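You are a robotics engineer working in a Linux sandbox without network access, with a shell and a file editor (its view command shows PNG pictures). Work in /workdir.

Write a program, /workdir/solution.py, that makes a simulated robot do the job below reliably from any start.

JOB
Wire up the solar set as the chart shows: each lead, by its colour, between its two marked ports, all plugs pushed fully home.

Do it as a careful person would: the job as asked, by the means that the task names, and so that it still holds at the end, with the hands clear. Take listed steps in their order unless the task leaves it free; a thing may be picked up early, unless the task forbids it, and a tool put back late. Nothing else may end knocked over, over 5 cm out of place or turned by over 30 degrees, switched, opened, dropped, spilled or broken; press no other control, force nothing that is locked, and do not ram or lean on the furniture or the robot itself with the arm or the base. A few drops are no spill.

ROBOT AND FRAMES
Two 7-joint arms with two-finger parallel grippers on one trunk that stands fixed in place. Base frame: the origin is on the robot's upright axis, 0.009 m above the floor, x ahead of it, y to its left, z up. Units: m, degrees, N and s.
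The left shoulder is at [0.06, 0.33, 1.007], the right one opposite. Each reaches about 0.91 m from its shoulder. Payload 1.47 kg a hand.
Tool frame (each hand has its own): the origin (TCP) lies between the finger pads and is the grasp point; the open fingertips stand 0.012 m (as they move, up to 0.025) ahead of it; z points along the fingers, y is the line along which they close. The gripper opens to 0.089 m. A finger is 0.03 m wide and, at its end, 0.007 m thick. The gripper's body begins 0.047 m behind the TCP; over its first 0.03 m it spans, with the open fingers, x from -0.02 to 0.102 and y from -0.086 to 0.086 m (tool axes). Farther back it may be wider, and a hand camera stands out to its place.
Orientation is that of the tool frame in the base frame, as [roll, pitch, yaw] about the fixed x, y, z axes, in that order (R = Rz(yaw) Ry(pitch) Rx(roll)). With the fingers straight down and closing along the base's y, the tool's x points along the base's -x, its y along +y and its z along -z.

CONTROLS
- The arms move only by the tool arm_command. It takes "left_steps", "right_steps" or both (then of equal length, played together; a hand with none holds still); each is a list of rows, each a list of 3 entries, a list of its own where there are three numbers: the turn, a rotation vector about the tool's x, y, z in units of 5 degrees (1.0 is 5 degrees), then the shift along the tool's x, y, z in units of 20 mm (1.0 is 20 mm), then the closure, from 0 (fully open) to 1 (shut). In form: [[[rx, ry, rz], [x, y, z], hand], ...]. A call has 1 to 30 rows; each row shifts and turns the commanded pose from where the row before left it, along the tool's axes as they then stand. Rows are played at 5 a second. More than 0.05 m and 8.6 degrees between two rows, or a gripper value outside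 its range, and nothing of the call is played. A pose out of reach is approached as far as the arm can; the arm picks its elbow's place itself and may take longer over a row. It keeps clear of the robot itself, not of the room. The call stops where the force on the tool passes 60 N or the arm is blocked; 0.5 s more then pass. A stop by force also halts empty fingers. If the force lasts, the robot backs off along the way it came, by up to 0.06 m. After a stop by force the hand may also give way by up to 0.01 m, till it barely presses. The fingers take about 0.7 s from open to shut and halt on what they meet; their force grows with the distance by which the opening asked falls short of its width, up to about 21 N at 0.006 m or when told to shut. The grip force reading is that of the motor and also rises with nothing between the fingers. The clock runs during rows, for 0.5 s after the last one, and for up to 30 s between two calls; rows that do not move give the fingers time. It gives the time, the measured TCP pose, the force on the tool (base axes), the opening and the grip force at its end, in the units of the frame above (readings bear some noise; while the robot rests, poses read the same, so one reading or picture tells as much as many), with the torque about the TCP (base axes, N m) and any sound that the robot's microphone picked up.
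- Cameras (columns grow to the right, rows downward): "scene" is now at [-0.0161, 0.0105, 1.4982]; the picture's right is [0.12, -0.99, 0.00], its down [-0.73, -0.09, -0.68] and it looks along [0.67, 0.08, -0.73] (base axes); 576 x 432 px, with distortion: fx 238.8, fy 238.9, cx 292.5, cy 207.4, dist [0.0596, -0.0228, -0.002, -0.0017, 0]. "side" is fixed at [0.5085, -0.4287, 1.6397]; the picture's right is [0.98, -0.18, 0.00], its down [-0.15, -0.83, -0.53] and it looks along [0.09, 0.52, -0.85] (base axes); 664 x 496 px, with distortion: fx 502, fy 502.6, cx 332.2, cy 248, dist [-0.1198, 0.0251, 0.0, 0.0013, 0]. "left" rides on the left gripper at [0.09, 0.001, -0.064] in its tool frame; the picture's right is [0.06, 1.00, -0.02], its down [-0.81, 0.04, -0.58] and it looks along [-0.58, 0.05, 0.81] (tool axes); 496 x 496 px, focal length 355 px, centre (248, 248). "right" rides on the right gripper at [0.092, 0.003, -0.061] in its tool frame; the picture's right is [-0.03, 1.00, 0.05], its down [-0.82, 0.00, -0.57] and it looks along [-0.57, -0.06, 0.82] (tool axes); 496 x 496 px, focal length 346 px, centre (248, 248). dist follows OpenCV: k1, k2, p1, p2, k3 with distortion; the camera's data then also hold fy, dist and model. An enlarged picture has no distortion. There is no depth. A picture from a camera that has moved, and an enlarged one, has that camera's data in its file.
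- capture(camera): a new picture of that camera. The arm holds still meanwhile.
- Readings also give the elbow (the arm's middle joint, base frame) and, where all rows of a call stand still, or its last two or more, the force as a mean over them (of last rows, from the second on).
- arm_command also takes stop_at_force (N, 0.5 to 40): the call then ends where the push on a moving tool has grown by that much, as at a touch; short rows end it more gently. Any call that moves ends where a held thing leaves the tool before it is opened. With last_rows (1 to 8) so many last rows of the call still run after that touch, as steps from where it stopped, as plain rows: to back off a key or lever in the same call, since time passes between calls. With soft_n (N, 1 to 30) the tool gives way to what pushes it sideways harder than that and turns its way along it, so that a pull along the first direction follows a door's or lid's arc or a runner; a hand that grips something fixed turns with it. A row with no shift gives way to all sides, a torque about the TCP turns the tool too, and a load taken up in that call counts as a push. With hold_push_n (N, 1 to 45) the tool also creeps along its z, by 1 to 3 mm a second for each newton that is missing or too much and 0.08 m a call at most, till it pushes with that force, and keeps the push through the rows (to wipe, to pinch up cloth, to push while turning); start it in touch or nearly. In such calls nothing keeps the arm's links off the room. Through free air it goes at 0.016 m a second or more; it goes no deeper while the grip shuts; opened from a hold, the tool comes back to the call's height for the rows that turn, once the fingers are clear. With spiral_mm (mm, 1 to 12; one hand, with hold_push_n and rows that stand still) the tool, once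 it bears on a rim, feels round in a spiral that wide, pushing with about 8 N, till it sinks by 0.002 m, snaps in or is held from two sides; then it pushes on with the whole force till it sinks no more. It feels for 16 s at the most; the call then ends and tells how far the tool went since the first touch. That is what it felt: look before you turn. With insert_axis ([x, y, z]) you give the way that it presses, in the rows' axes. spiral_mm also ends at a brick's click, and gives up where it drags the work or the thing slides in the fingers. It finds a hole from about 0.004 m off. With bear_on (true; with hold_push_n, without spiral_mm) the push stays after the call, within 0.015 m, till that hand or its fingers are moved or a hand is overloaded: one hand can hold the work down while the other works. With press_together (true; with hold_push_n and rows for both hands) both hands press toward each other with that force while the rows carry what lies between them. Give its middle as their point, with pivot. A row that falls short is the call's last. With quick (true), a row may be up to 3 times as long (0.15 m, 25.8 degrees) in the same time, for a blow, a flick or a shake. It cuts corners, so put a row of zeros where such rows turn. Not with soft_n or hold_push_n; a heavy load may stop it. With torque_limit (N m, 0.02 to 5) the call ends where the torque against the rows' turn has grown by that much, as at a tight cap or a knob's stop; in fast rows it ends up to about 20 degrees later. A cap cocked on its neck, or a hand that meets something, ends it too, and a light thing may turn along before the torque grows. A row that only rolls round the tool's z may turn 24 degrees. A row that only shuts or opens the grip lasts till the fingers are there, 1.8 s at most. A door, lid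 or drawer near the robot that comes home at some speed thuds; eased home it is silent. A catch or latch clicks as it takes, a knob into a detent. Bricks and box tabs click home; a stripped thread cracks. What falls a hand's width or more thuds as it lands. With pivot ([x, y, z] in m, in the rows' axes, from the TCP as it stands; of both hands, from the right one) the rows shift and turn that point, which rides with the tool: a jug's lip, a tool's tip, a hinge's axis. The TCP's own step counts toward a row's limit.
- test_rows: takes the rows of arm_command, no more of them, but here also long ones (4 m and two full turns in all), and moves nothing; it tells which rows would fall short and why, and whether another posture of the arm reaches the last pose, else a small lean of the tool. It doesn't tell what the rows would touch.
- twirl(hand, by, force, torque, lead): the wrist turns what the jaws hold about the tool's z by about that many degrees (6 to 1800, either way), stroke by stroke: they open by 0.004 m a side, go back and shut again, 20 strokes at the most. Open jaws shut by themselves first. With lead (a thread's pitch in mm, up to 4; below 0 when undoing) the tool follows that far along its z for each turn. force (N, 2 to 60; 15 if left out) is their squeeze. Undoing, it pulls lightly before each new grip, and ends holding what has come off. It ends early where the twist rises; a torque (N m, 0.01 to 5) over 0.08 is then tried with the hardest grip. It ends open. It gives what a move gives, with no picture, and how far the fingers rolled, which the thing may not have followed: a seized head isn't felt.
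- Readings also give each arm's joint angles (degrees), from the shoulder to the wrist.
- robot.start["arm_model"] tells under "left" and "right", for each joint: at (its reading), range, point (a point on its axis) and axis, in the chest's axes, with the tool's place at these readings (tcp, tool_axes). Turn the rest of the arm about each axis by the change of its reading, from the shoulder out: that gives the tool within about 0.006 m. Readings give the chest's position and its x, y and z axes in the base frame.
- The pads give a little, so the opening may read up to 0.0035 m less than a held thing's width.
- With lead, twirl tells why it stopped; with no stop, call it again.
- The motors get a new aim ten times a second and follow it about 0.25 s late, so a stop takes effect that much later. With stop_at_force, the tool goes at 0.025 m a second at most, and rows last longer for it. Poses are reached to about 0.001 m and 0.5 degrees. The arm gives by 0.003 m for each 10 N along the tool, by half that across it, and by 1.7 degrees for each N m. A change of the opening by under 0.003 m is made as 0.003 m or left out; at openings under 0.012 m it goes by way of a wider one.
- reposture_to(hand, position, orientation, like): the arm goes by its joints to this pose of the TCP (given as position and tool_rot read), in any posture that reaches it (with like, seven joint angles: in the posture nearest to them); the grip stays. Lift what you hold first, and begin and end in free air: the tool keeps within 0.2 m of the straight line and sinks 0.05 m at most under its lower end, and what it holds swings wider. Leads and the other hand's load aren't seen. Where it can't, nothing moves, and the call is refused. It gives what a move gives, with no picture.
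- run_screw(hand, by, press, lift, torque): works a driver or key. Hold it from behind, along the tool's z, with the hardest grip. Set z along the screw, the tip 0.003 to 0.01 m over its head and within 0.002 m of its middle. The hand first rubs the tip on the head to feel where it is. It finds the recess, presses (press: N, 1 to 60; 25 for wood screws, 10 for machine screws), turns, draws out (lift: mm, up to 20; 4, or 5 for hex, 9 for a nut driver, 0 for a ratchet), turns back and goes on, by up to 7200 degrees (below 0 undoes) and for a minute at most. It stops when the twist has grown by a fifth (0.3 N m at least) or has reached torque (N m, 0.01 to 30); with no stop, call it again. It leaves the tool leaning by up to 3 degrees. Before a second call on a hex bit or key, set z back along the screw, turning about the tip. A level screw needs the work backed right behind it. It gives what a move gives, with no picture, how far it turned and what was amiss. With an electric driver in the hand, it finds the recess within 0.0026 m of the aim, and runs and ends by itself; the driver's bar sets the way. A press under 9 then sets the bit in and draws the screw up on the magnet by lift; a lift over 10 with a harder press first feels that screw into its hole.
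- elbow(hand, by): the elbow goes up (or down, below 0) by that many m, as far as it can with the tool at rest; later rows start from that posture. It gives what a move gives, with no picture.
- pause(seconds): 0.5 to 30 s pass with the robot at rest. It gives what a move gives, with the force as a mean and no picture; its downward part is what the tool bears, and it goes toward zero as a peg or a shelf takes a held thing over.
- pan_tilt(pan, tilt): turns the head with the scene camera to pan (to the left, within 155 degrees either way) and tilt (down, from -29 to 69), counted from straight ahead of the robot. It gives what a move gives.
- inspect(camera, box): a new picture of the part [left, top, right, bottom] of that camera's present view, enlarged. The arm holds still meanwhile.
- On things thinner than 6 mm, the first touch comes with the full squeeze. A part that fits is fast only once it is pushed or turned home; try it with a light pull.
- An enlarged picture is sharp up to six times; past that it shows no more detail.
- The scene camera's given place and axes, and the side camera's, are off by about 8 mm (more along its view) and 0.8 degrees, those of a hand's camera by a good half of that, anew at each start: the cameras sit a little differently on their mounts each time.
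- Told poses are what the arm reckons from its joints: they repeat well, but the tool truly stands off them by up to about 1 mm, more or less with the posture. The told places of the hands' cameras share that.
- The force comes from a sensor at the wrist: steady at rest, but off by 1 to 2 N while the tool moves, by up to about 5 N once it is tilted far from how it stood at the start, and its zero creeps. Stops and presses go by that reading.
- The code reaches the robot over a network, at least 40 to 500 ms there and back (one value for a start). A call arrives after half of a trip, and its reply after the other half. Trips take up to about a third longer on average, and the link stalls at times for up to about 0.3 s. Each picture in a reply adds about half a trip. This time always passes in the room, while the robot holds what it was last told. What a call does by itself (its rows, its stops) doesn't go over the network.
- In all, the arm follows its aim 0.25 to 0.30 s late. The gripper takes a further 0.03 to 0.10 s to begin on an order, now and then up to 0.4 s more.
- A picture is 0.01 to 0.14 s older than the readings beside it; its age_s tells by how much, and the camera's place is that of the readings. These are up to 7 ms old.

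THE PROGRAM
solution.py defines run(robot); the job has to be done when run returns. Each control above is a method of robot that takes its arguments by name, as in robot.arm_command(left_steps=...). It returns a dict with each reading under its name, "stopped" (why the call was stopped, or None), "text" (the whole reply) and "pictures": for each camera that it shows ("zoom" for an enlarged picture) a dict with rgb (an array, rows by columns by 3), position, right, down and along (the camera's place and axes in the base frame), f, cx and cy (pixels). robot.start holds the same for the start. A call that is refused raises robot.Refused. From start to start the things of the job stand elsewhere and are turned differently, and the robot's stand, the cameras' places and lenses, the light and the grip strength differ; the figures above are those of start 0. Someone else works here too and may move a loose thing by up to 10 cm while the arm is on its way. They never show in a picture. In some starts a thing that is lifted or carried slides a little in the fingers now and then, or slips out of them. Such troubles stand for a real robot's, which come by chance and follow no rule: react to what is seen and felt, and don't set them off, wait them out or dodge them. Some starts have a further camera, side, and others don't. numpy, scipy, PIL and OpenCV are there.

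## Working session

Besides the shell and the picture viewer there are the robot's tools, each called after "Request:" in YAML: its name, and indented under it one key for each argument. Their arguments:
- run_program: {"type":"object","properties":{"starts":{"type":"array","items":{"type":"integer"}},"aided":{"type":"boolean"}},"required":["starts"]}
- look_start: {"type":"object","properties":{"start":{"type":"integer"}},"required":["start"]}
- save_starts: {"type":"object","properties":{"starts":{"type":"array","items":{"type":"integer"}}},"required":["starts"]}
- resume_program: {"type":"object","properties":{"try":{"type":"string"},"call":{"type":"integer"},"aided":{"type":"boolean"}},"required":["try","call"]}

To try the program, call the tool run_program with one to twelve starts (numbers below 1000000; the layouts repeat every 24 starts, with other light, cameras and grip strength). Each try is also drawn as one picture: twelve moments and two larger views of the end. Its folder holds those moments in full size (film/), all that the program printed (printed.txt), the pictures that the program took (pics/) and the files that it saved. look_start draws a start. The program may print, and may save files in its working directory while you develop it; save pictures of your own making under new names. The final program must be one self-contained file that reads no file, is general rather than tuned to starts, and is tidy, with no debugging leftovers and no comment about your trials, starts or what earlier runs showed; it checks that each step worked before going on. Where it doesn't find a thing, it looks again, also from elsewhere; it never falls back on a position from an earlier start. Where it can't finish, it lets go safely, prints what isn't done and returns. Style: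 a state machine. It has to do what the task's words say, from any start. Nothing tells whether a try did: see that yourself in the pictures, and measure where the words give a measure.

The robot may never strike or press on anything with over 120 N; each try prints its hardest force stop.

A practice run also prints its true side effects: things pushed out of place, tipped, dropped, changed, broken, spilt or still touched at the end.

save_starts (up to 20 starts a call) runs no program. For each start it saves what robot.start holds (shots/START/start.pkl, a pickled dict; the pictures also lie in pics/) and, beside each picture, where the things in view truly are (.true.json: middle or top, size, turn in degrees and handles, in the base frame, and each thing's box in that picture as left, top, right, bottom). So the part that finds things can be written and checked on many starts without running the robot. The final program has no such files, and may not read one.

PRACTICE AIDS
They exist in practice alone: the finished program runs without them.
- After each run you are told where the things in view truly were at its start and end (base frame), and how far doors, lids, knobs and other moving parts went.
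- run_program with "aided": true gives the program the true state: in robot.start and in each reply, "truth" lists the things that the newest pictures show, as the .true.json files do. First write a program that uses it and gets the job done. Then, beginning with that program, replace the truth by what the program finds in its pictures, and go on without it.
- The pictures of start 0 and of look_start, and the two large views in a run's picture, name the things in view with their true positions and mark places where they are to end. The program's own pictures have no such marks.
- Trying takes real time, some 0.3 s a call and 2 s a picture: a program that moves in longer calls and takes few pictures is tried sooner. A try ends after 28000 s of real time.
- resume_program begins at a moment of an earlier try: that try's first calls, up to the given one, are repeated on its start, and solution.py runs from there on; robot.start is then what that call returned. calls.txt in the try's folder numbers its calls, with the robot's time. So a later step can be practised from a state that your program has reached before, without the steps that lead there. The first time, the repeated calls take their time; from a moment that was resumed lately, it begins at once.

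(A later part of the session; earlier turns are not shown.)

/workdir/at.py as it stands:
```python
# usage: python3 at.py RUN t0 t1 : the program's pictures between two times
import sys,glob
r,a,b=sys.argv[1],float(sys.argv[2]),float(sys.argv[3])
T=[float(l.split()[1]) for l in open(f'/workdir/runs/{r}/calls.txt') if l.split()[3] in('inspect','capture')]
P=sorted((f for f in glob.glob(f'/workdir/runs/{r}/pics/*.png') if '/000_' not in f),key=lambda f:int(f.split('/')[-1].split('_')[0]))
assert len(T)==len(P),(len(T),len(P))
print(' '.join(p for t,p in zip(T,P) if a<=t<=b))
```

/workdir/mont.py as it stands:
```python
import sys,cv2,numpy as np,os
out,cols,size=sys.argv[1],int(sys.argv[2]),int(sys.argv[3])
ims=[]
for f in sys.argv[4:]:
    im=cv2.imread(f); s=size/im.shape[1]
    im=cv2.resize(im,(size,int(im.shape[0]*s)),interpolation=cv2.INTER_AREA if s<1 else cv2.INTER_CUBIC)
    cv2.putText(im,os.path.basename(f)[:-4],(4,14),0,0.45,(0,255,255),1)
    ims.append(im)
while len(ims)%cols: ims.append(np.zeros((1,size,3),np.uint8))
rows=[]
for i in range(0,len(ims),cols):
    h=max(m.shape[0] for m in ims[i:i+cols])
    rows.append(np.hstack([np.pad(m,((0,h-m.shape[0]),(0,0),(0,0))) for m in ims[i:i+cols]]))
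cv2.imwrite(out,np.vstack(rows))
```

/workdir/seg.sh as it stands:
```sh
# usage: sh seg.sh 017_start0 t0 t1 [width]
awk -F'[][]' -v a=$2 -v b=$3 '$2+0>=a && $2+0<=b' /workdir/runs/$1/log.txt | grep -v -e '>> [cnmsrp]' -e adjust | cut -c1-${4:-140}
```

```bash
cd /workdir && for x in 043_start74:1208 043_start79:654 043_start88:1039 043_start92:298 043_start92:861 045_start93:1159 046_start93:663 046_start98:501 047_start112:1317 047_start97:1191; do r=${x%:*}; t=${x#*:}; echo $r; grep -A1 "^\[$t\]" runs/$r/steps.txt | cut -c1-330; sh seg.sh $r $((t-45)) $((t+90)) 150 | grep "take_plug\|touch\|hold\|aside\|gap\|adjust" | sed 's/adjust \([a-z]*\) .*miss/adjust miss/' | tr '\n' ' ' | cut -c1-600; echo; done
```

```text
043_start74
[1208] CONBAT d: 7.8/2N(-0.8,0.0|-0,-0) 6.6/3N(-0.7,-0.2|0,-0) 5.9/5N(0.3,0.6|1,2) 5.6/8N(-0.0,0.4|-1,1) 4.8/11N(0.2,0.3|-1,1) 4.6/13N(0.2,0.4|-1,0) 3.9/15N(0.3,0.4|-2,0) 3.3/19N(0.1,0.5|-2,0) 2.9/22N(0.1,0.3|-2,0) 2.9/27N(-0.0,0.2|-3,1) 2.8/32N(-0.0,0.3|-2,0) 2.6/34N(0.2,0.2|-2,1) 1.0/35N(0.0,0.1|-2,0) 1.0/37N(0.0,0.2|-2,0) 1.0
[1258] CONBAT d: 0.5/11N(0.0,0.0|-2,-3) 0.4/14N(-0.0,0.2|-2,-4) 0.4/16N(0.1,0.2|-2,-1) 0.4/19N(0.1,0.0|-1,-1) -1.0/21N(0.2,0.2|-1,0)*
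[1171] >> take_plug ('CHARGE CONTROLLER BATTERY', 'left') [1190] touch 0.2938 0.7342 [-1.5  1.1  0.8] True [1193] hold 0.0 0.0121 -0.3754 0 [1202] hold -0.3 0.0115 -0.0742 0 [1202] aside round 0.12 1.04 -0.0742 [1233] hold 0.0 0.0115 0.0758 0 [1249] gap CHARGE CONTROLLER BATTERY True 142.0 0.7987 False [1276] gap CHARGE CONTROLLER BATTERY True 140.0 -0.5879 True [1295] gap SOLAR PANEL OUT True 140.0 0.011 False 

043_start79
[654] CONSOL d: 8.0/1N(0.2,-0.0|-0,0) 7.0/4N(-0.0,-0.5|-0,-1) 6.8/8N(-0.0,-0.3|-0,-1) 5.2/9N(0.1,0.8|-1,-1) 4.6/12N(0.0,0.6|-1,-2) 4.2/14N(0.4,0.8|0,-2) 3.8/17N(0.3,0.5|0,-2) 3.1/20N(-0.1,1.0|-0,-2) 3.2/26N(0.0,0.8|0,-3) 3.0/31N(0.3,0.8|-1,-3) 1.0/30N(0.3,0.2|-0,0) 0.7/35N(0.3,0.3|-0,-1) 0.5/37N(0.1,0.1|1,-1) -1.1/38N(0.2,-0.5|-
[726] BATFAN d: 8.0/2N(0.5,0.0|0,0) 7.5/4N(0.5,-0.2|0,-0) 7.2/6N(0.8,-0.6|0,0) 6.6/7N(-0.1,-1.0|-0,0) 6.2/10N(-0.1,-0.9|1,1) 5.2/11N(-0.2,-1.6|-0,2) 4.8/14N(0.2,-1.3|1,1) 4.4/15N(-0.1,-1.3|-1,3) 3.9/18N(-0.2,-1.7|1,2) 1.5/17N(-0.1,-1.7|-1,4) -0.2/17N(-0.0,-1.7|-2,4)*
[626] >> take_plug ('CHARGE CONTROLLER SOLAR', 'left') [637] touch -1.2 0.7449 [-0.4 -0.1 -0.1] True [640] hold -0.3 0.0122 0.45 0 [651] hold -0.0 0.0122 -0.15 0 [651] aside round 0.02 -0.1 -0.15 [681] gap CHARGE CONTROLLER SOLAR True 138.0 -0.705 True [698] >> take_plug ('HOUSE BATTERY FAN', 'right') [712] touch -0.6312 0.7449 [-0.7 -0.2  0.4] True [715] hold 1.2 0.0122 -2.1733 2 [724] hold -0.15 0.0122 -2.4734 0 [724] aside round -0.02 -0.08 -2.4734 

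043_start88
[1039] CONSOL d: 7.6/1N(-0.3,0.7|-1,0) 7.6/5N(-0.1,0.8|0,-1) 7.6/8N(-0.0,0.8|0,-1) 4.8/9N(0.6,3.3|1,-3) 4.9/12N(0.3,3.1|2,-3) 4.4/16N(-0.0,2.8|3,-4) 4.1/18N(0.1,2.9|3,-4) 3.4/21N(0.4,3.1|3,-4) 3.4/25N(0.3,3.0|4,-4) 3.5/31N(0.3,2.8|3,-3) 3.4/35N(0.3,2.8|3,-4) 3.4/39N(0.3,2.9|4,-4) 3.3/41N(0.2,2.9|2,-3) 3.3/45N(0.3,2.9|3,-4)
[1080] CONSOL d: 2.0/10N(0.0,0.0|0,-3) 1.9/13N(-0.1,0.1|-1,-3) 1.9/17N(0.0,0.0|0,-3) 1.6/20N(-0.3,-0.3|0,-2) 1.5/25N(-0.2,-0.2|1,-1) 1.4/31N(-0.1,-0.1|-0,-2) 1.4/35N(-0.1,-0.1|0,-2) 1.4/37N(-0.1,-0.1|-0,-1) 1.4/41N(-0.2,-0.2|0,-0) 1.4/45N(-0.3,-0.2|0,-1)
[1006] >> take_plug ('CHARGE CONTROLLER SOLAR', 'left') [1023] touch 0.2124 0.7384 [-0.2  0.7 -0.2] True [1026] hold -0.6 0.0129 -0.3737 -2 [1034] hold -0.45 0.0129 -0.075 -2 [1034] aside round 0.1 0.12 -0.075 [1057] hold -0.15 0.0129 -0.3744 2 [1071] gap CHARGE CONTROLLER SOLAR True 144.0 2.8631 False [1107] gap CHARGE CONTROLLER SOLAR True 144.0 2.9967 False 

043_start92
[298] CONSOL d: 8.0/1N(0.2,0.0|0,1) 7.2/4N(0.1,0.3|1,-1) 7.0/7N(-0.1,0.4|1,-2) 7.0/12N(0.0,0.5|2,-3) 4.1/10N(-0.7,1.6|1,-2) 3.6/12N(-0.7,1.5|1,-2) 3.1/17N(-0.5,1.7|2,-2) 3.2/19N(-0.7,1.4|2,-1) 3.1/25N(-0.6,1.5|2,-2) 3.1/31N(-0.5,1.6|2,-3) 3.1/34N(-0.5,1.5|2,-2) 3.1/38N(-0.6,1.4|2,-2) 3.1/42N(-0.7,1.4|2,-3) 3.0/46N(-0.7,1.5|2,-3)
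[340] CONSOL d: 2.2/9N(0.0,0.0|1,-3) 2.0/12N(-0.0,0.1|1,-3) 2.1/16N(-0.5,-0.1|1,-2) 1.9/19N(0.1,0.0|1,-3) 2.2/25N(0.0,0.4|1,-2) 2.2/29N(0.1,0.3|0,-1) 1.3/33N(-0.2,0.0|1,-1) 1.3/37N(-0.3,-0.1|1,-1) 1.3/40N(-0.3,-0.1|1,-0) 1.2/44N(-0.2,-0.1|2,-1) 1.2/45N(-0.1,-0.1|1,-2)
[264] >> take_plug ('CHARGE CONTROLLER SOLAR', 'left') [279] touch -0.1753 0.742 [ 0.2 -0.1 -0.4] True [282] hold -0.6 0.013 -0.9 0 [293] hold -0.15 0.013 -0.9004 0 [293] aside round -0.16 -0.16 -0.9004 [317] hold -0.3 0.013 -0.9008 0 [331] gap CHARGE CONTROLLER SOLAR True 144.0 3.28 False [369] gap CHARGE CONTROLLER SOLAR True 144.0 1.9886 False 

043_start92
[861] CONBAT d: 6.8/0N(0.1,-0.3|-0,-0) 6.0/2N(-0.5,0.1|1,-1) 5.9/7N(-0.5,0.2|0,-3) 5.8/11N(-0.6,0.5|1,-3) 3.7/12N(-0.3,2.2|-0,-2) 3.8/16N(-0.0,2.0|-0,-4) 3.6/19N(-0.0,2.2|-0,-4) 2.7/24N(-0.1,2.0|-1,-4) 2.5/28N(-0.1,2.3|-0,-3) 2.5/34N(-0.0,2.0|-1,-4) 2.5/38N(-0.0,1.8|-0,-3) 2.5/42N(-0.0,1.9|-1,-4) 2.5/45N(-0.1,1.9|-1,-3)
[901] CONBAT d: 5.0/10N(0.0,0.0|0,-3) 4.5/14N(0.1,0.2|0,-1) 4.0/15N(0.0,-0.2|1,0) 3.9/20N(0.3,-0.3|2,-1) 3.9/24N(0.0,-0.2|1,-2) 3.8/29N(0.1,-0.1|1,-1) 3.7/36N(0.1,0.0|0,-2) 2.9/37N(0.0,-0.4|1,-1) 2.9/43N(0.0,-0.4|1,-0) 2.9/44N(0.1,-0.4|1,1)
[817] hold 7.95 0.0137 2.0516 6 [822] hold 1.65 0.0137 0.7906 2 [829] hold 0.15 0.0137 -0.4095 2 [829] aside round -0.96 1.74 -0.4095 [843] hold 0.15 0.0133 0.0409 2 [857] hold 0.3 0.0133 0.042 0 [878] hold -0.45 0.0133 -0.2563 0 [893] gap CHARGE CONTROLLER BATTERY True 144.0 4.7056 False [929] gap CHARGE CONTROLLER BATTERY True 144.0 2.1428 False 

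045_start93
[1159] CONSOL d: 7.6/2N(0.7,-0.4|-0,-0) 7.1/5N(0.5,-0.2|-1,-1) 5.3/7N(-0.1,1.4|-1,-2) 4.5/9N(0.1,1.0|-1,-2) 3.5/13N(0.1,1.3|-1,-2) 3.2/15N(0.1,1.4|-0,-2) 3.2/20N(0.2,1.3|-1,-3) 3.0/26N(0.2,1.5|-1,-3) 3.0/31N(0.1,1.1|-1,-3) 2.9/34N(0.4,1.1|-1,-2) -1.9/28N(1.0,1.9|-0,-1) -2.1/36N(1.1,2.3|-0,-2) -2.1/41N(1.0,2.4|-1,-3) -2.0/45N(0.8
[1204] CONSOL d: 1.5/11N(0.0,0.0|-3,-3) 1.1/12N(0.2,0.0|-1,-2)* 0.2/14N(0.1,-0.1|-0,-1)*
[1120] >> take_plug ('CHARGE CONTROLLER SOLAR', 'left') [1136] touch -0.569 0.7427 [0.5 0.3 0.1] True [1140] hold -2.1 0.012 0.8657 2 [1145] hold -1.65 0.0123 1.0154 2 [1154] hold -0.3 0.0123 1.0165 2 [1154] aside round 0.24 -0.08 1.0165 [1179] hold -4.05 0.012 0.0915 -2 [1195] gap CHARGE CONTROLLER SOLAR True 142.0 1.3205 False [1220] gap CHARGE CONTROLLER SOLAR True 138.0 -0.4935 True [1248] touch -0.0437 0.7427 [ 0.4 -0.1 -0.1] True 

046_start93
[663] CONBAT d: 6.4/0N(0.2,-0.4|-0,-0) 6.1/3N(0.3,-0.3|-0,-2) 6.0/8N(0.2,-0.1|-1,-4) 5.9/10N(0.2,0.1|-0,-2) 3.4/10N(0.2,2.9|-1,-4) 3.4/14N(0.2,2.8|-0,-5) 3.2/18N(0.2,3.1|-1,-6) 3.0/24N(-0.0,3.2|-1,-7) 3.0/30N(0.3,3.0|-1,-7) 2.5/35N(0.2,3.4|-2,-7) 1.8/37N(0.3,3.4|-1,-7) -0.2/39N(0.2,4.1|-1,-7) -1.3/38N(0.2,4.6|-0,-6) -4.5/37N(0.4
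[709] CONBAT d: 4.6/10N(0.0,0.0|-0,-5) 4.1/12N(-0.1,0.0|-0,-4) 3.2/14N(-0.6,0.0|-0,-3) 2.6/18N(-0.2,-0.5|-0,-3) 2.5/19N(-0.4,-0.3|0,-1) 2.2/24N(-0.4,-0.5|-0,-1) 2.2/31N(-0.5,-0.7|1,-1) 2.1/34N(-0.5,-0.6|1,-2) 2.2/37N(-0.5,-0.5|0,-0) 1.8/41N(-0.5,-0.5|0,-0) -0.2/40N(-0.7,-0.4|0,1) -5.7/2N(-0.4,1.6|-0,-0)
[633] >> take_plug ('CHARGE CONTROLLER BATTERY', 'left') [646] touch -0.6002 0.742 [ 0.  -0.2  0.3] True [649] hold 0.45 0.0112 0.2621 0 [657] hold -0.15 0.0112 0.2617 0 [657] aside round 0.04 0.22 0.2617 [682] hold -6.3 0.0112 -0.7729 0 [699] gap CHARGE CONTROLLER BATTERY True 144.0 5.478 False [741] gap CHARGE CONTROLLER BATTERY True 144.0 2.4966 False 

046_start98
[501] CONBAT d: 7.9/2N(0.3,-0.4|0,-0) 7.8/7N(0.2,-0.3|-0,-2) 5.4/7N(0.1,1.1|-1,-1) 5.1/10N(0.3,1.4|-1,-2) 4.8/12N(0.2,1.5|-1,-2) 4.2/15N(0.1,1.4|-2,-3) 3.6/17N(0.3,1.3|-1,-2) 3.1/21N(0.3,1.4|-1,-3) 3.4/26N(0.3,1.0|-2,-3) 3.1/31N(0.2,1.3|-2,-2) 3.1/34N(0.3,1.1|-2,-2) 3.0/37N(0.4,1.2|-2,-1) 3.1/41N(0.2,1.0|-2,-3) 2.9/44N(0.2,1.4|-
[550] CONBAT d: 2.4/9N(0.0,0.0|-0,-4) 2.2/12N(0.1,0.2|0,-4) 1.6/15N(0.0,0.0|-1,-2) 0.1/15N(0.1,-0.1|0,-1)* -0.7/17N(-0.2,-0.1|-0,-0)*
[467] >> take_plug ('CHARGE CONTROLLER BATTERY', 'left') [481] touch 0.1439 0.7344 [-0.1 -0.1  1.5] True [485] hold -0.6 0.0123 0.0767 2 [495] hold -0.15 0.0123 0.0775 2 [495] aside round -0.28 0.3 0.0775 [524] hold 0.0 0.0123 0.2275 2 [542] gap CHARGE CONTROLLER BATTERY True 144.0 2.5298 False [570] gap CHARGE CONTROLLER BATTERY True 138.0 -0.5856 True [577] >> take_plug ('SOLAR PANEL OUT', 'left') 

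047_start112
[1317] CONBAT d: 7.5/3N(0.1,-0.3|-1,-0) 7.0/4N(0.3,-0.0|0,0) 6.3/6N(0.3,-0.0|1,0) 5.7/8N(-0.2,-0.0|1,-1) 5.3/12N(0.2,-0.0|1,-1) 5.3/16N(0.2,-0.0|0,-3) 5.2/19N(0.1,0.2|0,-2) 4.8/23N(0.0,0.4|1,-2) 4.7/26N(0.5,0.3|0,-1) 4.0/30N(0.1,-0.1|1,-0)
[1355] CONBAT d: 4.1/11N(0.0,0.0|-2,-4) 4.1/14N(0.4,0.2|-2,-3) 4.1/17N(0.3,0.1|-2,-2) 4.1/18N(0.3,-0.3|-1,-2) 3.9/21N(0.5,-0.1|-2,-2) 3.7/26N(0.6,0.1|-2,-2) 3.2/30N(0.5,-0.1|-2,-1) 3.2/35N(0.4,-0.2|-2,-1)
[1275] hold 2.7 0.0127 -0.45 0 [1280] hold -0.6 0.0127 -0.8634 0 [1288] hold -0.0 0.0127 -0.4134 0 [1288] aside round -0.1 -0.04 -0.4134 [1303] hold 0.0 0.0127 -0.2634 0 [1313] hold -0.3 0.0127 -0.263 0 [1331] hold -0.0 0.0127 -0.413 0 [1347] gap CHARGE CONTROLLER BATTERY True 144.0 3.5849 False [1382] gap CHARGE CONTROLLER BATTERY True 144.0 2.8043 False [1406] gap CHARGE CONTROLLER BATTERY True 144.0 2.685 False 

047_start97
[1191] CONSOL d: 7.9/2N(0.6,0.0|-0,-1) 7.1/6N(0.4,-0.4|-0,-0) 6.9/10N(0.3,-0.7|-1,-0) 6.7/10N(0.4,-0.5|-2,2) 4.2/10N(-0.0,1.0|-1,2) 3.7/14N(0.1,1.2|-1,-1) 3.3/16N(0.2,1.4|-1,-0) 2.9/21N(0.1,1.4|-1,-2) 2.0/22N(-0.1,1.4|-1,-1) 0.6/26N(-0.2,1.4|-1,-1) -0.6/29N(0.2,1.6|-1,-1) -3.2/29N(0.4,1.6|-1,1)
[1231] CONSOL d: 3.7/12N(0.0,0.0|-1,-4) 3.6/15N(-0.0,0.1|-1,-3) 3.5/17N(-0.0,0.0|-0,-1) 2.0/19N(0.1,0.0|-0,-0) 0.6/21N(0.5,-0.5|0,0)* 0.5/25N(-0.1,-0.2|0,-0)*
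[1147] hold 5.7 0.0126 -2.0371 -4 [1152] hold 3.6 0.0126 0.2185 2 [1163] hold 0.15 0.0126 -0.5312 -2 [1163] aside round -0.24 0.56 -0.5312 [1178] hold 0.15 0.0126 -0.2311 2 [1190] hold -0.3 0.0126 0.0685 2 [1207] hold -6.9 0.0126 -0.3988 -2 [1223] gap CHARGE CONTROLLER SOLAR True 144.0 3.3944 False [1251] gap CHARGE CONTROLLER SOLAR True 140.0 -0.0957 True [1270] gap SOLAR PANEL OUT True 140.0 0.0215 False [1278] gap CHARGE CONTROLLER BATTERY True 140.0 0.0228 False 
```

```bash
cd /workdir && cat resume.sh; sed -n 76,130p src/dbg.py; ls runs/046_start98/snap* runs/043_start92/snap* runs/046_start93/snap* runs/047_start116/snap* | tr '\n' ' ' | sed 's/runs.0.._start//g'; grep -n "def socket_pose" -A10 src/60_grips.py; sh seg.sh 047_start82 880 1900 170 | grep "take_plug\|touch\|hold\|aside\|gap\|adjust\|width\|SETB" | cut -c1-150 | head -90; grep BATUSB runs/047_start82/steps.txt | cut -c1-200
```

```text
# usage: sh resume.sh RUN TIME : builds a solution that goes on from the snapshot at that time, and tells the call
cd /workdir; sh build.sh
f=$(ls runs/$1/snap_*.pkl | awk -F'snap_' -v t=$2 '$2+0<=t' | tail -1)
cat >> solution.py <<X


def run(robot):
    w = DBG.restore(robot, '/workdir/$f')
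    w.find_ports = w.survey
    $3
    w.run()
X
python3 - <<X
import solution
solution.DBG.restore(None,'$f'); t=solution.DBG.t
print('$f',t,[l.strip() for l in open('runs/$1/calls.txt') if abs(float(l.split()[1])-t)<0.35])
X
    @staticmethod
    def snapshot(w):
        import pickle
        class P(pickle.Pickler):
            def persistent_id(self, o):
                if o is w.bench.robot: return 'robot'
                if isinstance(o, type) and o.__module__ == DBG.__module__: return 'cls ' + o.__name__
                if isinstance(o, np.ndarray) and o.size > 20000: return 'none'
        with open('snap_%04d.pkl' % DBG.t, 'wb') as f: P(f).dump((w, DBG.t))

    @staticmethod
    def restore(robot, path):
        import pickle
        class U(pickle.Unpickler):
            def persistent_load(self, k):
                return robot if k == 'robot' else None if k == 'none' else globals()[k[4:]]
        w = Wiring.__new__(Wiring)
        old, DBG.t = U(open(path, 'rb')).load()
        return old

    @staticmethod
    def near(w, view, plugs):
        DBG.save('near', DBG.mark(view, plugs))

    @staticmethod
    def inhand(w, tag):
        e = w.errand; arm = e.arm
        sh = arm.position + arm.axes @ e.shoulder
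        if tag == 'left': sh = e.port.as_seen_by[arm]
        T = [t for t in DBG.truth(w) if t['name'] == e.port.colour + ' plug']
        if T:
            t = min(T, key=lambda t: np.linalg.norm(t['centre'] - sh))
            h = heading_of(arm.axes[:, 2]); d = np.array(t['centre']) - sh
            DBG.log('TRUE', tag, np.array([d @ ahead(h), d @ leftward(h), d[2]]).round(4) * 1000, 'yaw %.0f' % wrap(t['yaw'] + 90 - h), 'tilt', t['tilt'], t['size'] if tag == 'shut' else '')

    @staticmethod
    def end(w):
        import time
        DBG.log('END', [p.attempts for p in w.bench.ports], [int(p.home) for p in w.bench.ports], time.process_time())
        DBG.dump('ports', dict(heading=w.bench.heading, ports=[(str(p), p.colour, p.point, p.filled) for p in w.bench.ports]))
92/snap_0100.pkl 92/snap_0142.pkl 92/snap_0182.pkl 92/snap_0247.pkl 92/snap_0390.pkl 92/snap_0446.pkl 92/snap_0471.pkl 92/snap_0515.pkl 92/snap_0539.pkl 92/snap_0564.pkl 92/snap_0607.pkl 92/snap_0620.pkl 92/snap_0681.pkl 92/snap_0722.pkl 92/snap_0777.pkl 92/snap_0953.pkl 92/snap_0967.pkl 92/snap_1006.pkl 92/snap_1019.pkl 92/snap_1039.pkl 92/snap_1104.pkl 92/snap_1118.pkl 92/snap_1164.pkl 92/snap_1178.pkl 92/snap_1248.pkl 92/snap_1262.pkl 92/snap_1283.pkl 92/snap_1319.pkl 92/snap_1377.pkl 92/snap_1436.pkl 92/snap_1475.pkl 92/snap_1520.pkl 92/snap_1570.pkl 92/snap_1634.pkl 92/snap_1688.pkl 92/snap_1791.pkl 93/snap_0142.pkl 93/snap_0189.pkl 93/snap_0236.pkl 93/snap_0284.pkl 93/snap_0329.pkl 93/snap_0409.pkl 93/snap_0423.pkl 93/snap_0471.pkl 93/snap_0537.pkl 93/snap_0612.pkl 93/snap_0771.pkl 93/snap_0815.pkl 93/snap_0888.pkl 93/snap_0957.pkl 93/snap_1004.pkl 93/snap_1080.pkl 93/snap_1160.pkl 93/snap_1176.pkl 93/snap_1261.pkl 93/snap_1328.pkl 93/snap_1444.pkl 98/snap_0161.pkl 98/snap_0207.pkl 98/snap_0252.pkl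 98/snap_0295.pkl 98/snap_0372.pkl 98/snap_0449.pkl 98/snap_0570.pkl 98/snap_0638.pkl 98/snap_0719.pkl 98/snap_0785.pkl 98/snap_0863.pkl 98/snap_0943.pkl 98/snap_1046.pkl 98/snap_1127.pkl 98/snap_1255.pkl 116/snap_0127.pkl 116/snap_0198.pkl 116/snap_0240.pkl 116/snap_0280.pkl 116/snap_0320.pkl 116/snap_0357.pkl 116/snap_0429.pkl 116/snap_0507.pkl 116/snap_0574.pkl 116/snap_0632.pkl 116/snap_0707.pkl 116/snap_0771.pkl 116/snap_0835.pkl 116/snap_0891.pkl 116/snap_1089.pkl 116/snap_1265.pkl 116/snap_1396.pkl 116/snap_1423.pkl 25:def socket_pose(bench, port, out=0.0, up=0.0):
26-    """About where the hand stands with a plug's body that far out from its port and over it."""
27-    axes = tool_axes(bench.heading, TILT)
28-    return port.point - ahead(bench.heading) * (SHOULDER_LEAD + out) + UP * (up - 5 * MM) - axes @ HEEL, axes
29-
30-
31-def plug_pose(bench, plug, skew=0.0):
32-    """The hand's pose to take a plug from behind; the pads turn a plug that lies askew to them."""
33-    axes = tool_axes(plug.heading + skew, TILT)
34-    heel = plug.point(plug.length / 2 - SHOULDER_LEAD) + leftward(plug.heading) * -4 * MM * np.radians(skew)
35-    return at_height(heel, bench.table) - axes @ HEEL, axes
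[888] touch -0.7 0.746 [0.2 0.4 0.8] True
[890] drag width 0.0024 [0.5 0.2 0.5]
[911] >> take_plug ('HOUSE BATTERY USB', 'right')
[928] touch -0.4999 0.7462 [0.4 0.3 0.8] True
[931] hold -0.45 0.0167 0.8186 0
[931] width 0.0167 0.0154 0.0254 1.0 [0.6 0.3 0.4] 0.0 0.0 False
[937] hold 0.15 0.0167 0.2188 0
[937] aside usb_a -0.1 -0.1 0.2188
[958] hold 0.15 0.0165 0.2194 -2
[970] hold -0.15 0.0165 0.2191 -2
[984] hold -0.15 0.0165 -0.5307 -2
[995] hold 0.0 0.0165 0.0693 0
[1007] hold 0.15 0.0165 -0.0807 -2
[1007] SETBACK the black plug did not go into HOUSE BATTERY USB 
[1027] >> take_plug ('HOUSE BATTERY USB', 'left')
[1044] touch 0.1369 0.7467 [0.8 0.1 0.6] True
[1048] hold -0.3 0.0167 0.6351 0
[1048] width 0.0167 0.0156 0.0256 1.0 [0.2 0.1 0.2] 0.5199 0.0 False
[1054] hold 0.15 0.0167 0.6352 0
[1054] aside usb_a 0.12 -0.56 0.6352
[1074] hold -0.45 0.0165 -1.9164 -4
[1083] hold 0.3 0.0165 -0.4154 -2
[1096] hold -0.3 0.0161 -1.6182 -4
[1096] SETBACK the black plug did not go into HOUSE BATTERY USB 
[1115] >> take_plug ('HOUSE BATTERY USB', 'right')
[1133] touch -0.4754 0.7462 [0.6 0.4 1.1] True
[1136] hold -0.45 0.0167 0.4048 0
[1136] width 0.0167 0.0154 0.0255 1.0 [0.7 0.4 1. ] 0.0 0.0 False
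[1142] hold 0.15 0.0167 0.2549 0
[1142] aside usb_a -0.1 -0.06 0.2549
[1164] hold -0.3 0.0165 0.103 -2
[1175] hold -0.15 0.0165 -1.2482 -4
[1197] hold 0.0 0.0161 -1.2482 -4
[1209] hold -0.15 0.0161 -0.7995 -4
[1223] hold 0.0 0.0161 -1.3995 -4
[1223] SETBACK the black plug did not go into HOUSE BATTERY USB 
[1242] >> take_plug ('HOUSE BATTERY USB', 'left')
[1262] touch -0.1631 0.7464 [0.3 0.1 1. ] True
[1265] hold -0.15 0.0167 0.1852 0
[1265] width 0.0167 0.0155 0.0255 0.9996 [ 0.6  0.  -0.1] 0.5199 0.0 False
[1271] hold 0.15 0.0167 0.3352 0
[1271] aside usb_a -0.04 -0.54 0.3352
[1292] hold -0.3 0.0165 -0.1148 0
[1303] hold 0.0 0.0165 -0.1148 -2
[1313] hold -0.3 0.0165 -0.4177 -2
[1313] SETBACK the black plug did not go into HOUSE BATTERY USB 
[1350] touch -0.7041 0.7458 [0.4 0.1 1. ] True
[1352] drag width 0.0167 [0.2 0.2 0.4]
[1436] >> take_plug ('HOUSE BATTERY USB', 'right')
[1451] touch -0.6755 0.7458 [0.2 0.  0.8] True
[1454] hold -0.3 0.0172 1.3853 2
[1454] width 0.0172 0.0154 0.0256 1.0 [ 0.4 -0.1  0.9] 0.0 0.0 False
[1460] hold -0.0 0.0172 -0.8647 2
[1460] aside usb_a -0.2 -0.92 -0.8647
[1477] hold 0.15 0.0172 1.3861 2
[1485] hold -0.0 0.0172 1.5361 2
[1498] hold -0.45 0.0167 0.4831 0
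[1512] hold 0.15 0.0167 0.334 0
[1523] hold 0.0 0.0167 0.484 0
[1523] SETBACK the black plug did not go into HOUSE BATTERY USB 
[1600] >> take_plug ('HOUSE BATTERY USB', 'left')
[1615] touch 0.2684 0.7467 [ 0.3 -0.2  1. ] True
[1618] hold 0.0 0.0167 1.0854 0
[1618] width 0.0167 0.0156 0.0256 1.0 [ 0.2 -0.5  0.8] 0.5139 0.0 False
[1623] hold 0.0 0.0167 0.7854 0
[1623] aside usb_a 0.3 0.06 0.7854
[1645] hold -0.3 0.0161 -0.5652 -2
[1658] hold 0.15 0.0161 -0.4146 -2
[1672] hold 0.15 0.0161 -0.4137 -2
[1672] SETBACK the black plug did not go into HOUSE BATTERY USB 
[1702] >> take_plug ('CAMP LANTERN POWER', 'right')
[1715] touch 1.0245 0.7475 [-0.2 -0.1  0.4] True
[1718] hold 0.3 0.0112 -0.15 0
[1718] width 0.0112 0.0108 0.0248 0.9025 [-0.4  0.   0.1] 0.0 0.0 False
[1725] hold -0.15 0.0112 -0.5996 0
[1725] aside round -0.16 -0.24 -0.5996
[1752] gap CAMP LANTERN POWER True 140.0 0.1376 True
[1824] >> take_plug ('HOUSE BATTERY USB', 'right')
[1838] touch -0.7755 0.7458 [0.  0.2 0.5] True
[1841] hold -0.45 0.0167 1.0149 2
[1841] width 0.0167 0.0154 0.0253 1.0 [-0.2 -0.1  0.5] 0.0 0.0 False
[1846] hold 0.45 0.0167 -0.484 0
[1846] aside usb_a 0.26 0.66 -0.484
[1861] hold 0.0 0.0167 0.116 0
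[1872] hold -0.15 0.0167 0.5662 0
[1897] gap HOUSE BATTERY USB True 140.0 0.178 True
[942] BATUSB a: 8.2/2N(1.1,0.1|-0,-0) 7.4/3N(0.8,0.2|-1,-0) 6.1/6N(0.8,0.2|-0,-2) 6.1/10N(0.9,0.3|1,-3) 6.0/12N(1.0,0.4|-0,-3) 5.9/14N(0.7,0.3|-0,-2) 5.8/17N(0.7,0.4|-1,-2) 5.7/21N(1.0,0.3|-0,-3) 5.7/
[962] BATUSB a: 8.2/3N(-0.5,-0.3|0,-0) 8.2/7N(-0.4,-0.3|2,-1) 8.1/10N(-0.6,-0.1|1,-1) 8.2/14N(-0.6,-0.4|2,-2)
[974] BATUSB a: 8.2/2N(-0.0,-0.1|0,0) 8.1/6N(-0.0,0.0|0,-0) 8.1/9N(-0.0,-0.2|1,-0) 7.9/12N(0.2,0.1|1,-1) 8.0/17N(0.1,-0.1|1,-1)
[988] BATUSB a: 8.5/4N(0.9,0.1|1,-1) 8.3/7N(1.1,-0.2|1,-1) 8.4/10N(1.4,-0.4|0,-1)
[998] BATUSB a: 8.2/3N(-0.1,-0.4|0,-0) 8.0/8N(-0.1,-0.3|1,-2) 8.1/10N(-0.2,-0.4|1,-0) 8.2/13N(-0.3,-0.4|1,-2)
[1057] BATUSB a: 8.3/4N(-0.8,-0.3|-1,-1) 8.2/7N(-0.9,-0.3|-1,-1) 8.3/10N(-0.8,-0.6|0,-1) 8.2/11N(-0.7,-0.5|1,0) 8.1/14N(-0.6,-0.4|1,0) 8.1/17N(-0.6,-0.5|0,0) 8.0/21N(-0.5,-0.4|-0,-0) 8.2/26N(0.0,-0.2|
[1075] BATUSB a: 9.0/3N(-1.1,-0.4|-1,-0) 9.0/5N(-0.9,-0.3|0,-0) 9.1/7N(-1.1,-0.5|1,1) 9.0/11N(-1.0,-0.4|1,0)
[1087] BATUSB a: 8.3/3N(-0.0,-1.1|0,0) 8.2/7N(-0.1,-1.0|-1,-0) 8.3/11N(-0.2,-1.2|-2,-1) 8.3/14N(-0.1,-1.1|-2,-2) 8.2/17N(-0.1,-1.0|-1,-2)
[1148] BATUSB a: 8.0/2N(0.3,-0.0|-0,-0) 7.0/4N(0.4,-0.1|1,-2) 6.5/7N(0.5,-0.0|1,-2) 6.5/12N(0.6,-0.1|1,-4) 6.1/13N(0.6,0.1|0,-2) 6.2/16N(0.5,-0.2|0,-2) 6.2/19N(0.7,-0.3|-0,-2) 6.0/23N(1.1,-0.0|-0,-2) 
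[1168] BATUSB a: 8.6/4N(0.2,-0.7|0,-1) 8.6/6N(0.2,-0.8|1,-1) 8.7/10N(0.3,-0.9|1,-2)
[1180] BATUSB a: 8.5/3N(-0.0,0.0|0,-0) 8.1/6N(0.1,-0.4|1,-1) 8.1/9N(0.1,-0.4|1,-1) 6.3/7N(0.2,-0.8|0,2) 5.8/10N(0.2,-0.9|1,1) 5.9/15N(0.2,-1.0|2,1) 5.8/16N(0.2,-0.8|1,2) 5.9/20N(-0.1,-1.0|2,1) 5.7/24N
[1201] BATUSB a: 8.3/4N(0.0,0.6|1,-2) 8.2/8N(0.0,0.7|2,-3) 8.1/11N(-0.1,0.9|1,-3) 8.3/13N(0.1,0.6|0,-2)
[1213] BATUSB a: 8.2/3N(0.2,-0.2|0,-1) 8.2/6N(0.5,-0.9|1,-1) 7.8/10N(0.9,-0.5|2,-2) 8.1/12N(1.0,-0.9|0,-1) 8.0/15N(0.8,-0.8|1,-1)
[1276] BATUSB a: 7.9/3N(0.1,-0.3|-0,-2) 7.8/8N(0.0,-0.2|-2,-4) 6.4/9N(0.8,-0.4|-2,-2) 6.4/10N(0.9,-0.3|-2,-2) 6.4/14N(1.2,-0.4|-2,-2) 6.3/17N(1.2,-0.3|-3,-2) 6.1/21N(1.2,-0.1|-4,-2) 6.3/23N(1.3,-0.2|-
[1296] BATUSB a: 8.4/4N(-0.2,-0.8|-1,-1) 8.4/8N(-0.6,-0.9|-2,-1) 8.4/11N(-0.6,-0.8|-2,0)
[1305] BATUSB a: 8.6/3N(-1.0,-0.3|-1,-1) 8.5/8N(-1.1,-0.3|-1,-1) 8.7/8N(-0.7,-0.5|1,0) 8.6/12N(-0.7,-0.4|1,-1)
[1466] BATUSB a: 8.6/3N(0.5,-0.3|1,-1) 8.5/7N(0.5,-0.2|2,-2) 7.7/9N(-0.4,0.1|2,-1) 7.2/12N(-0.5,-0.4|1,1) 7.1/14N(-0.6,-0.5|2,0) 7.0/18N(-0.6,-0.4|3,-1)
[1478] BATUSB a: 8.5/3N(0.5,-0.3|0,0) 8.3/6N(0.4,-0.2|0,-1) 8.5/12N(0.5,-0.4|1,-1)
[1489] BATUSB a: 8.2/3N(1.0,-0.5|1,-1) 8.3/4N(0.6,-0.4|-1,0) 8.1/9N(0.5,-0.3|-1,-0) 8.2/12N(0.7,-0.3|-2,1) 8.0/15N(0.6,-0.2|-2,0)
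[1502] BATUSB a: 8.7/2N(-0.1,-0.0|0,-0) 8.6/6N(0.1,-0.1|2,-1) 7.0/9N(-0.4,-0.4|3,-0) 6.9/11N(-0.5,-0.3|2,-1) 6.9/14N(-0.6,-0.3|2,0)
[1516] BATUSB a: 8.3/4N(1.1,0.6|1,-1) 8.3/7N(1.2,0.6|1,-2) 8.3/11N(1.2,0.6|1,-0)
[1627] BATUSB a: 7.9/2N(0.4,0.1|-0,1) 7.4/8N(0.2,0.2|-3,-1) 7.2/10N(0.2,0.3|-3,-0) 5.9/12N(1.4,-0.2|-4,-1) 5.8/14N(0.9,0.1|-4,-1) 5.7/16N(1.1,0.1|-3,-0) 5.8/18N(1.2,-0.1|-3,-1) 5.7/20N(1.2,-0.0|-2,-0)
[1649] BATUSB a: 8.3/3N(-1.2,-0.5|-0,0) 8.3/4N(-1.0,-0.3|1,-0) 8.3/6N(-0.8,-0.4|2,1) 8.4/10N(-0.9,-0.5|1,-0)
[1662] BATUSB a: 8.2/2N(-0.9,-0.6|-1,-0) 8.3/5N(-1.1,-0.7|-2,-1) 8.2/8N(-1.0,-0.5|-1,-1) 8.2/9N(-1.0,-0.5|0,1) 8.3/12N(-1.2,-0.7|-0,2)
[1851] BATUSB a: 7.7/3N(0.1,-0.4|-0,-0) 6.7/6N(-0.2,-0.1|1,0) 6.5/9N(-0.2,-0.1|2,-0) 6.6/13N(-0.3,-0.3|4,-1) 6.5/15N(-0.4,-0.3|2,-1)
[1864] BATUSB a: 8.2/3N(0.4,-1.0|-0,0) 8.3/6N(0.3,-0.7|-0,0) 8.3/10N(0.1,-0.8|2,-1)
[1873] BATUSB a: 8.1/2N(0.4,0.2|-1,0) 6.8/5N(0.7,0.1|0,-0) 6.3/8N(0.5,0.1|-0,-1) 6.1/11N(0.3,0.2|-0,-1) 5.9/13N(0.2,0.3|-1,-2) 4.5/14N(0.2,0.1|-2,-0) 4.5/16N(0.1,0.0|-3,-1) 4.3/22N(0.3,0.1|0,-2) 2.2/2
```

```bash
cd /workdir; python3 mont.py /tmp/m.png 6 320 $(python3 at.py 047_start82 929 960) $(python3 at.py 047_start82 1052 1075) $(python3 at.py 047_start82 1160 1165) $(python3 at.py 047_start82 1290 1293) $(python3 at.py 047_start82 1458 1478) $(python3 at.py 047_start82 1840 1900) $(python3 at.py 047_start116 470 481)| tail -1
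```

```text
(no output)
```

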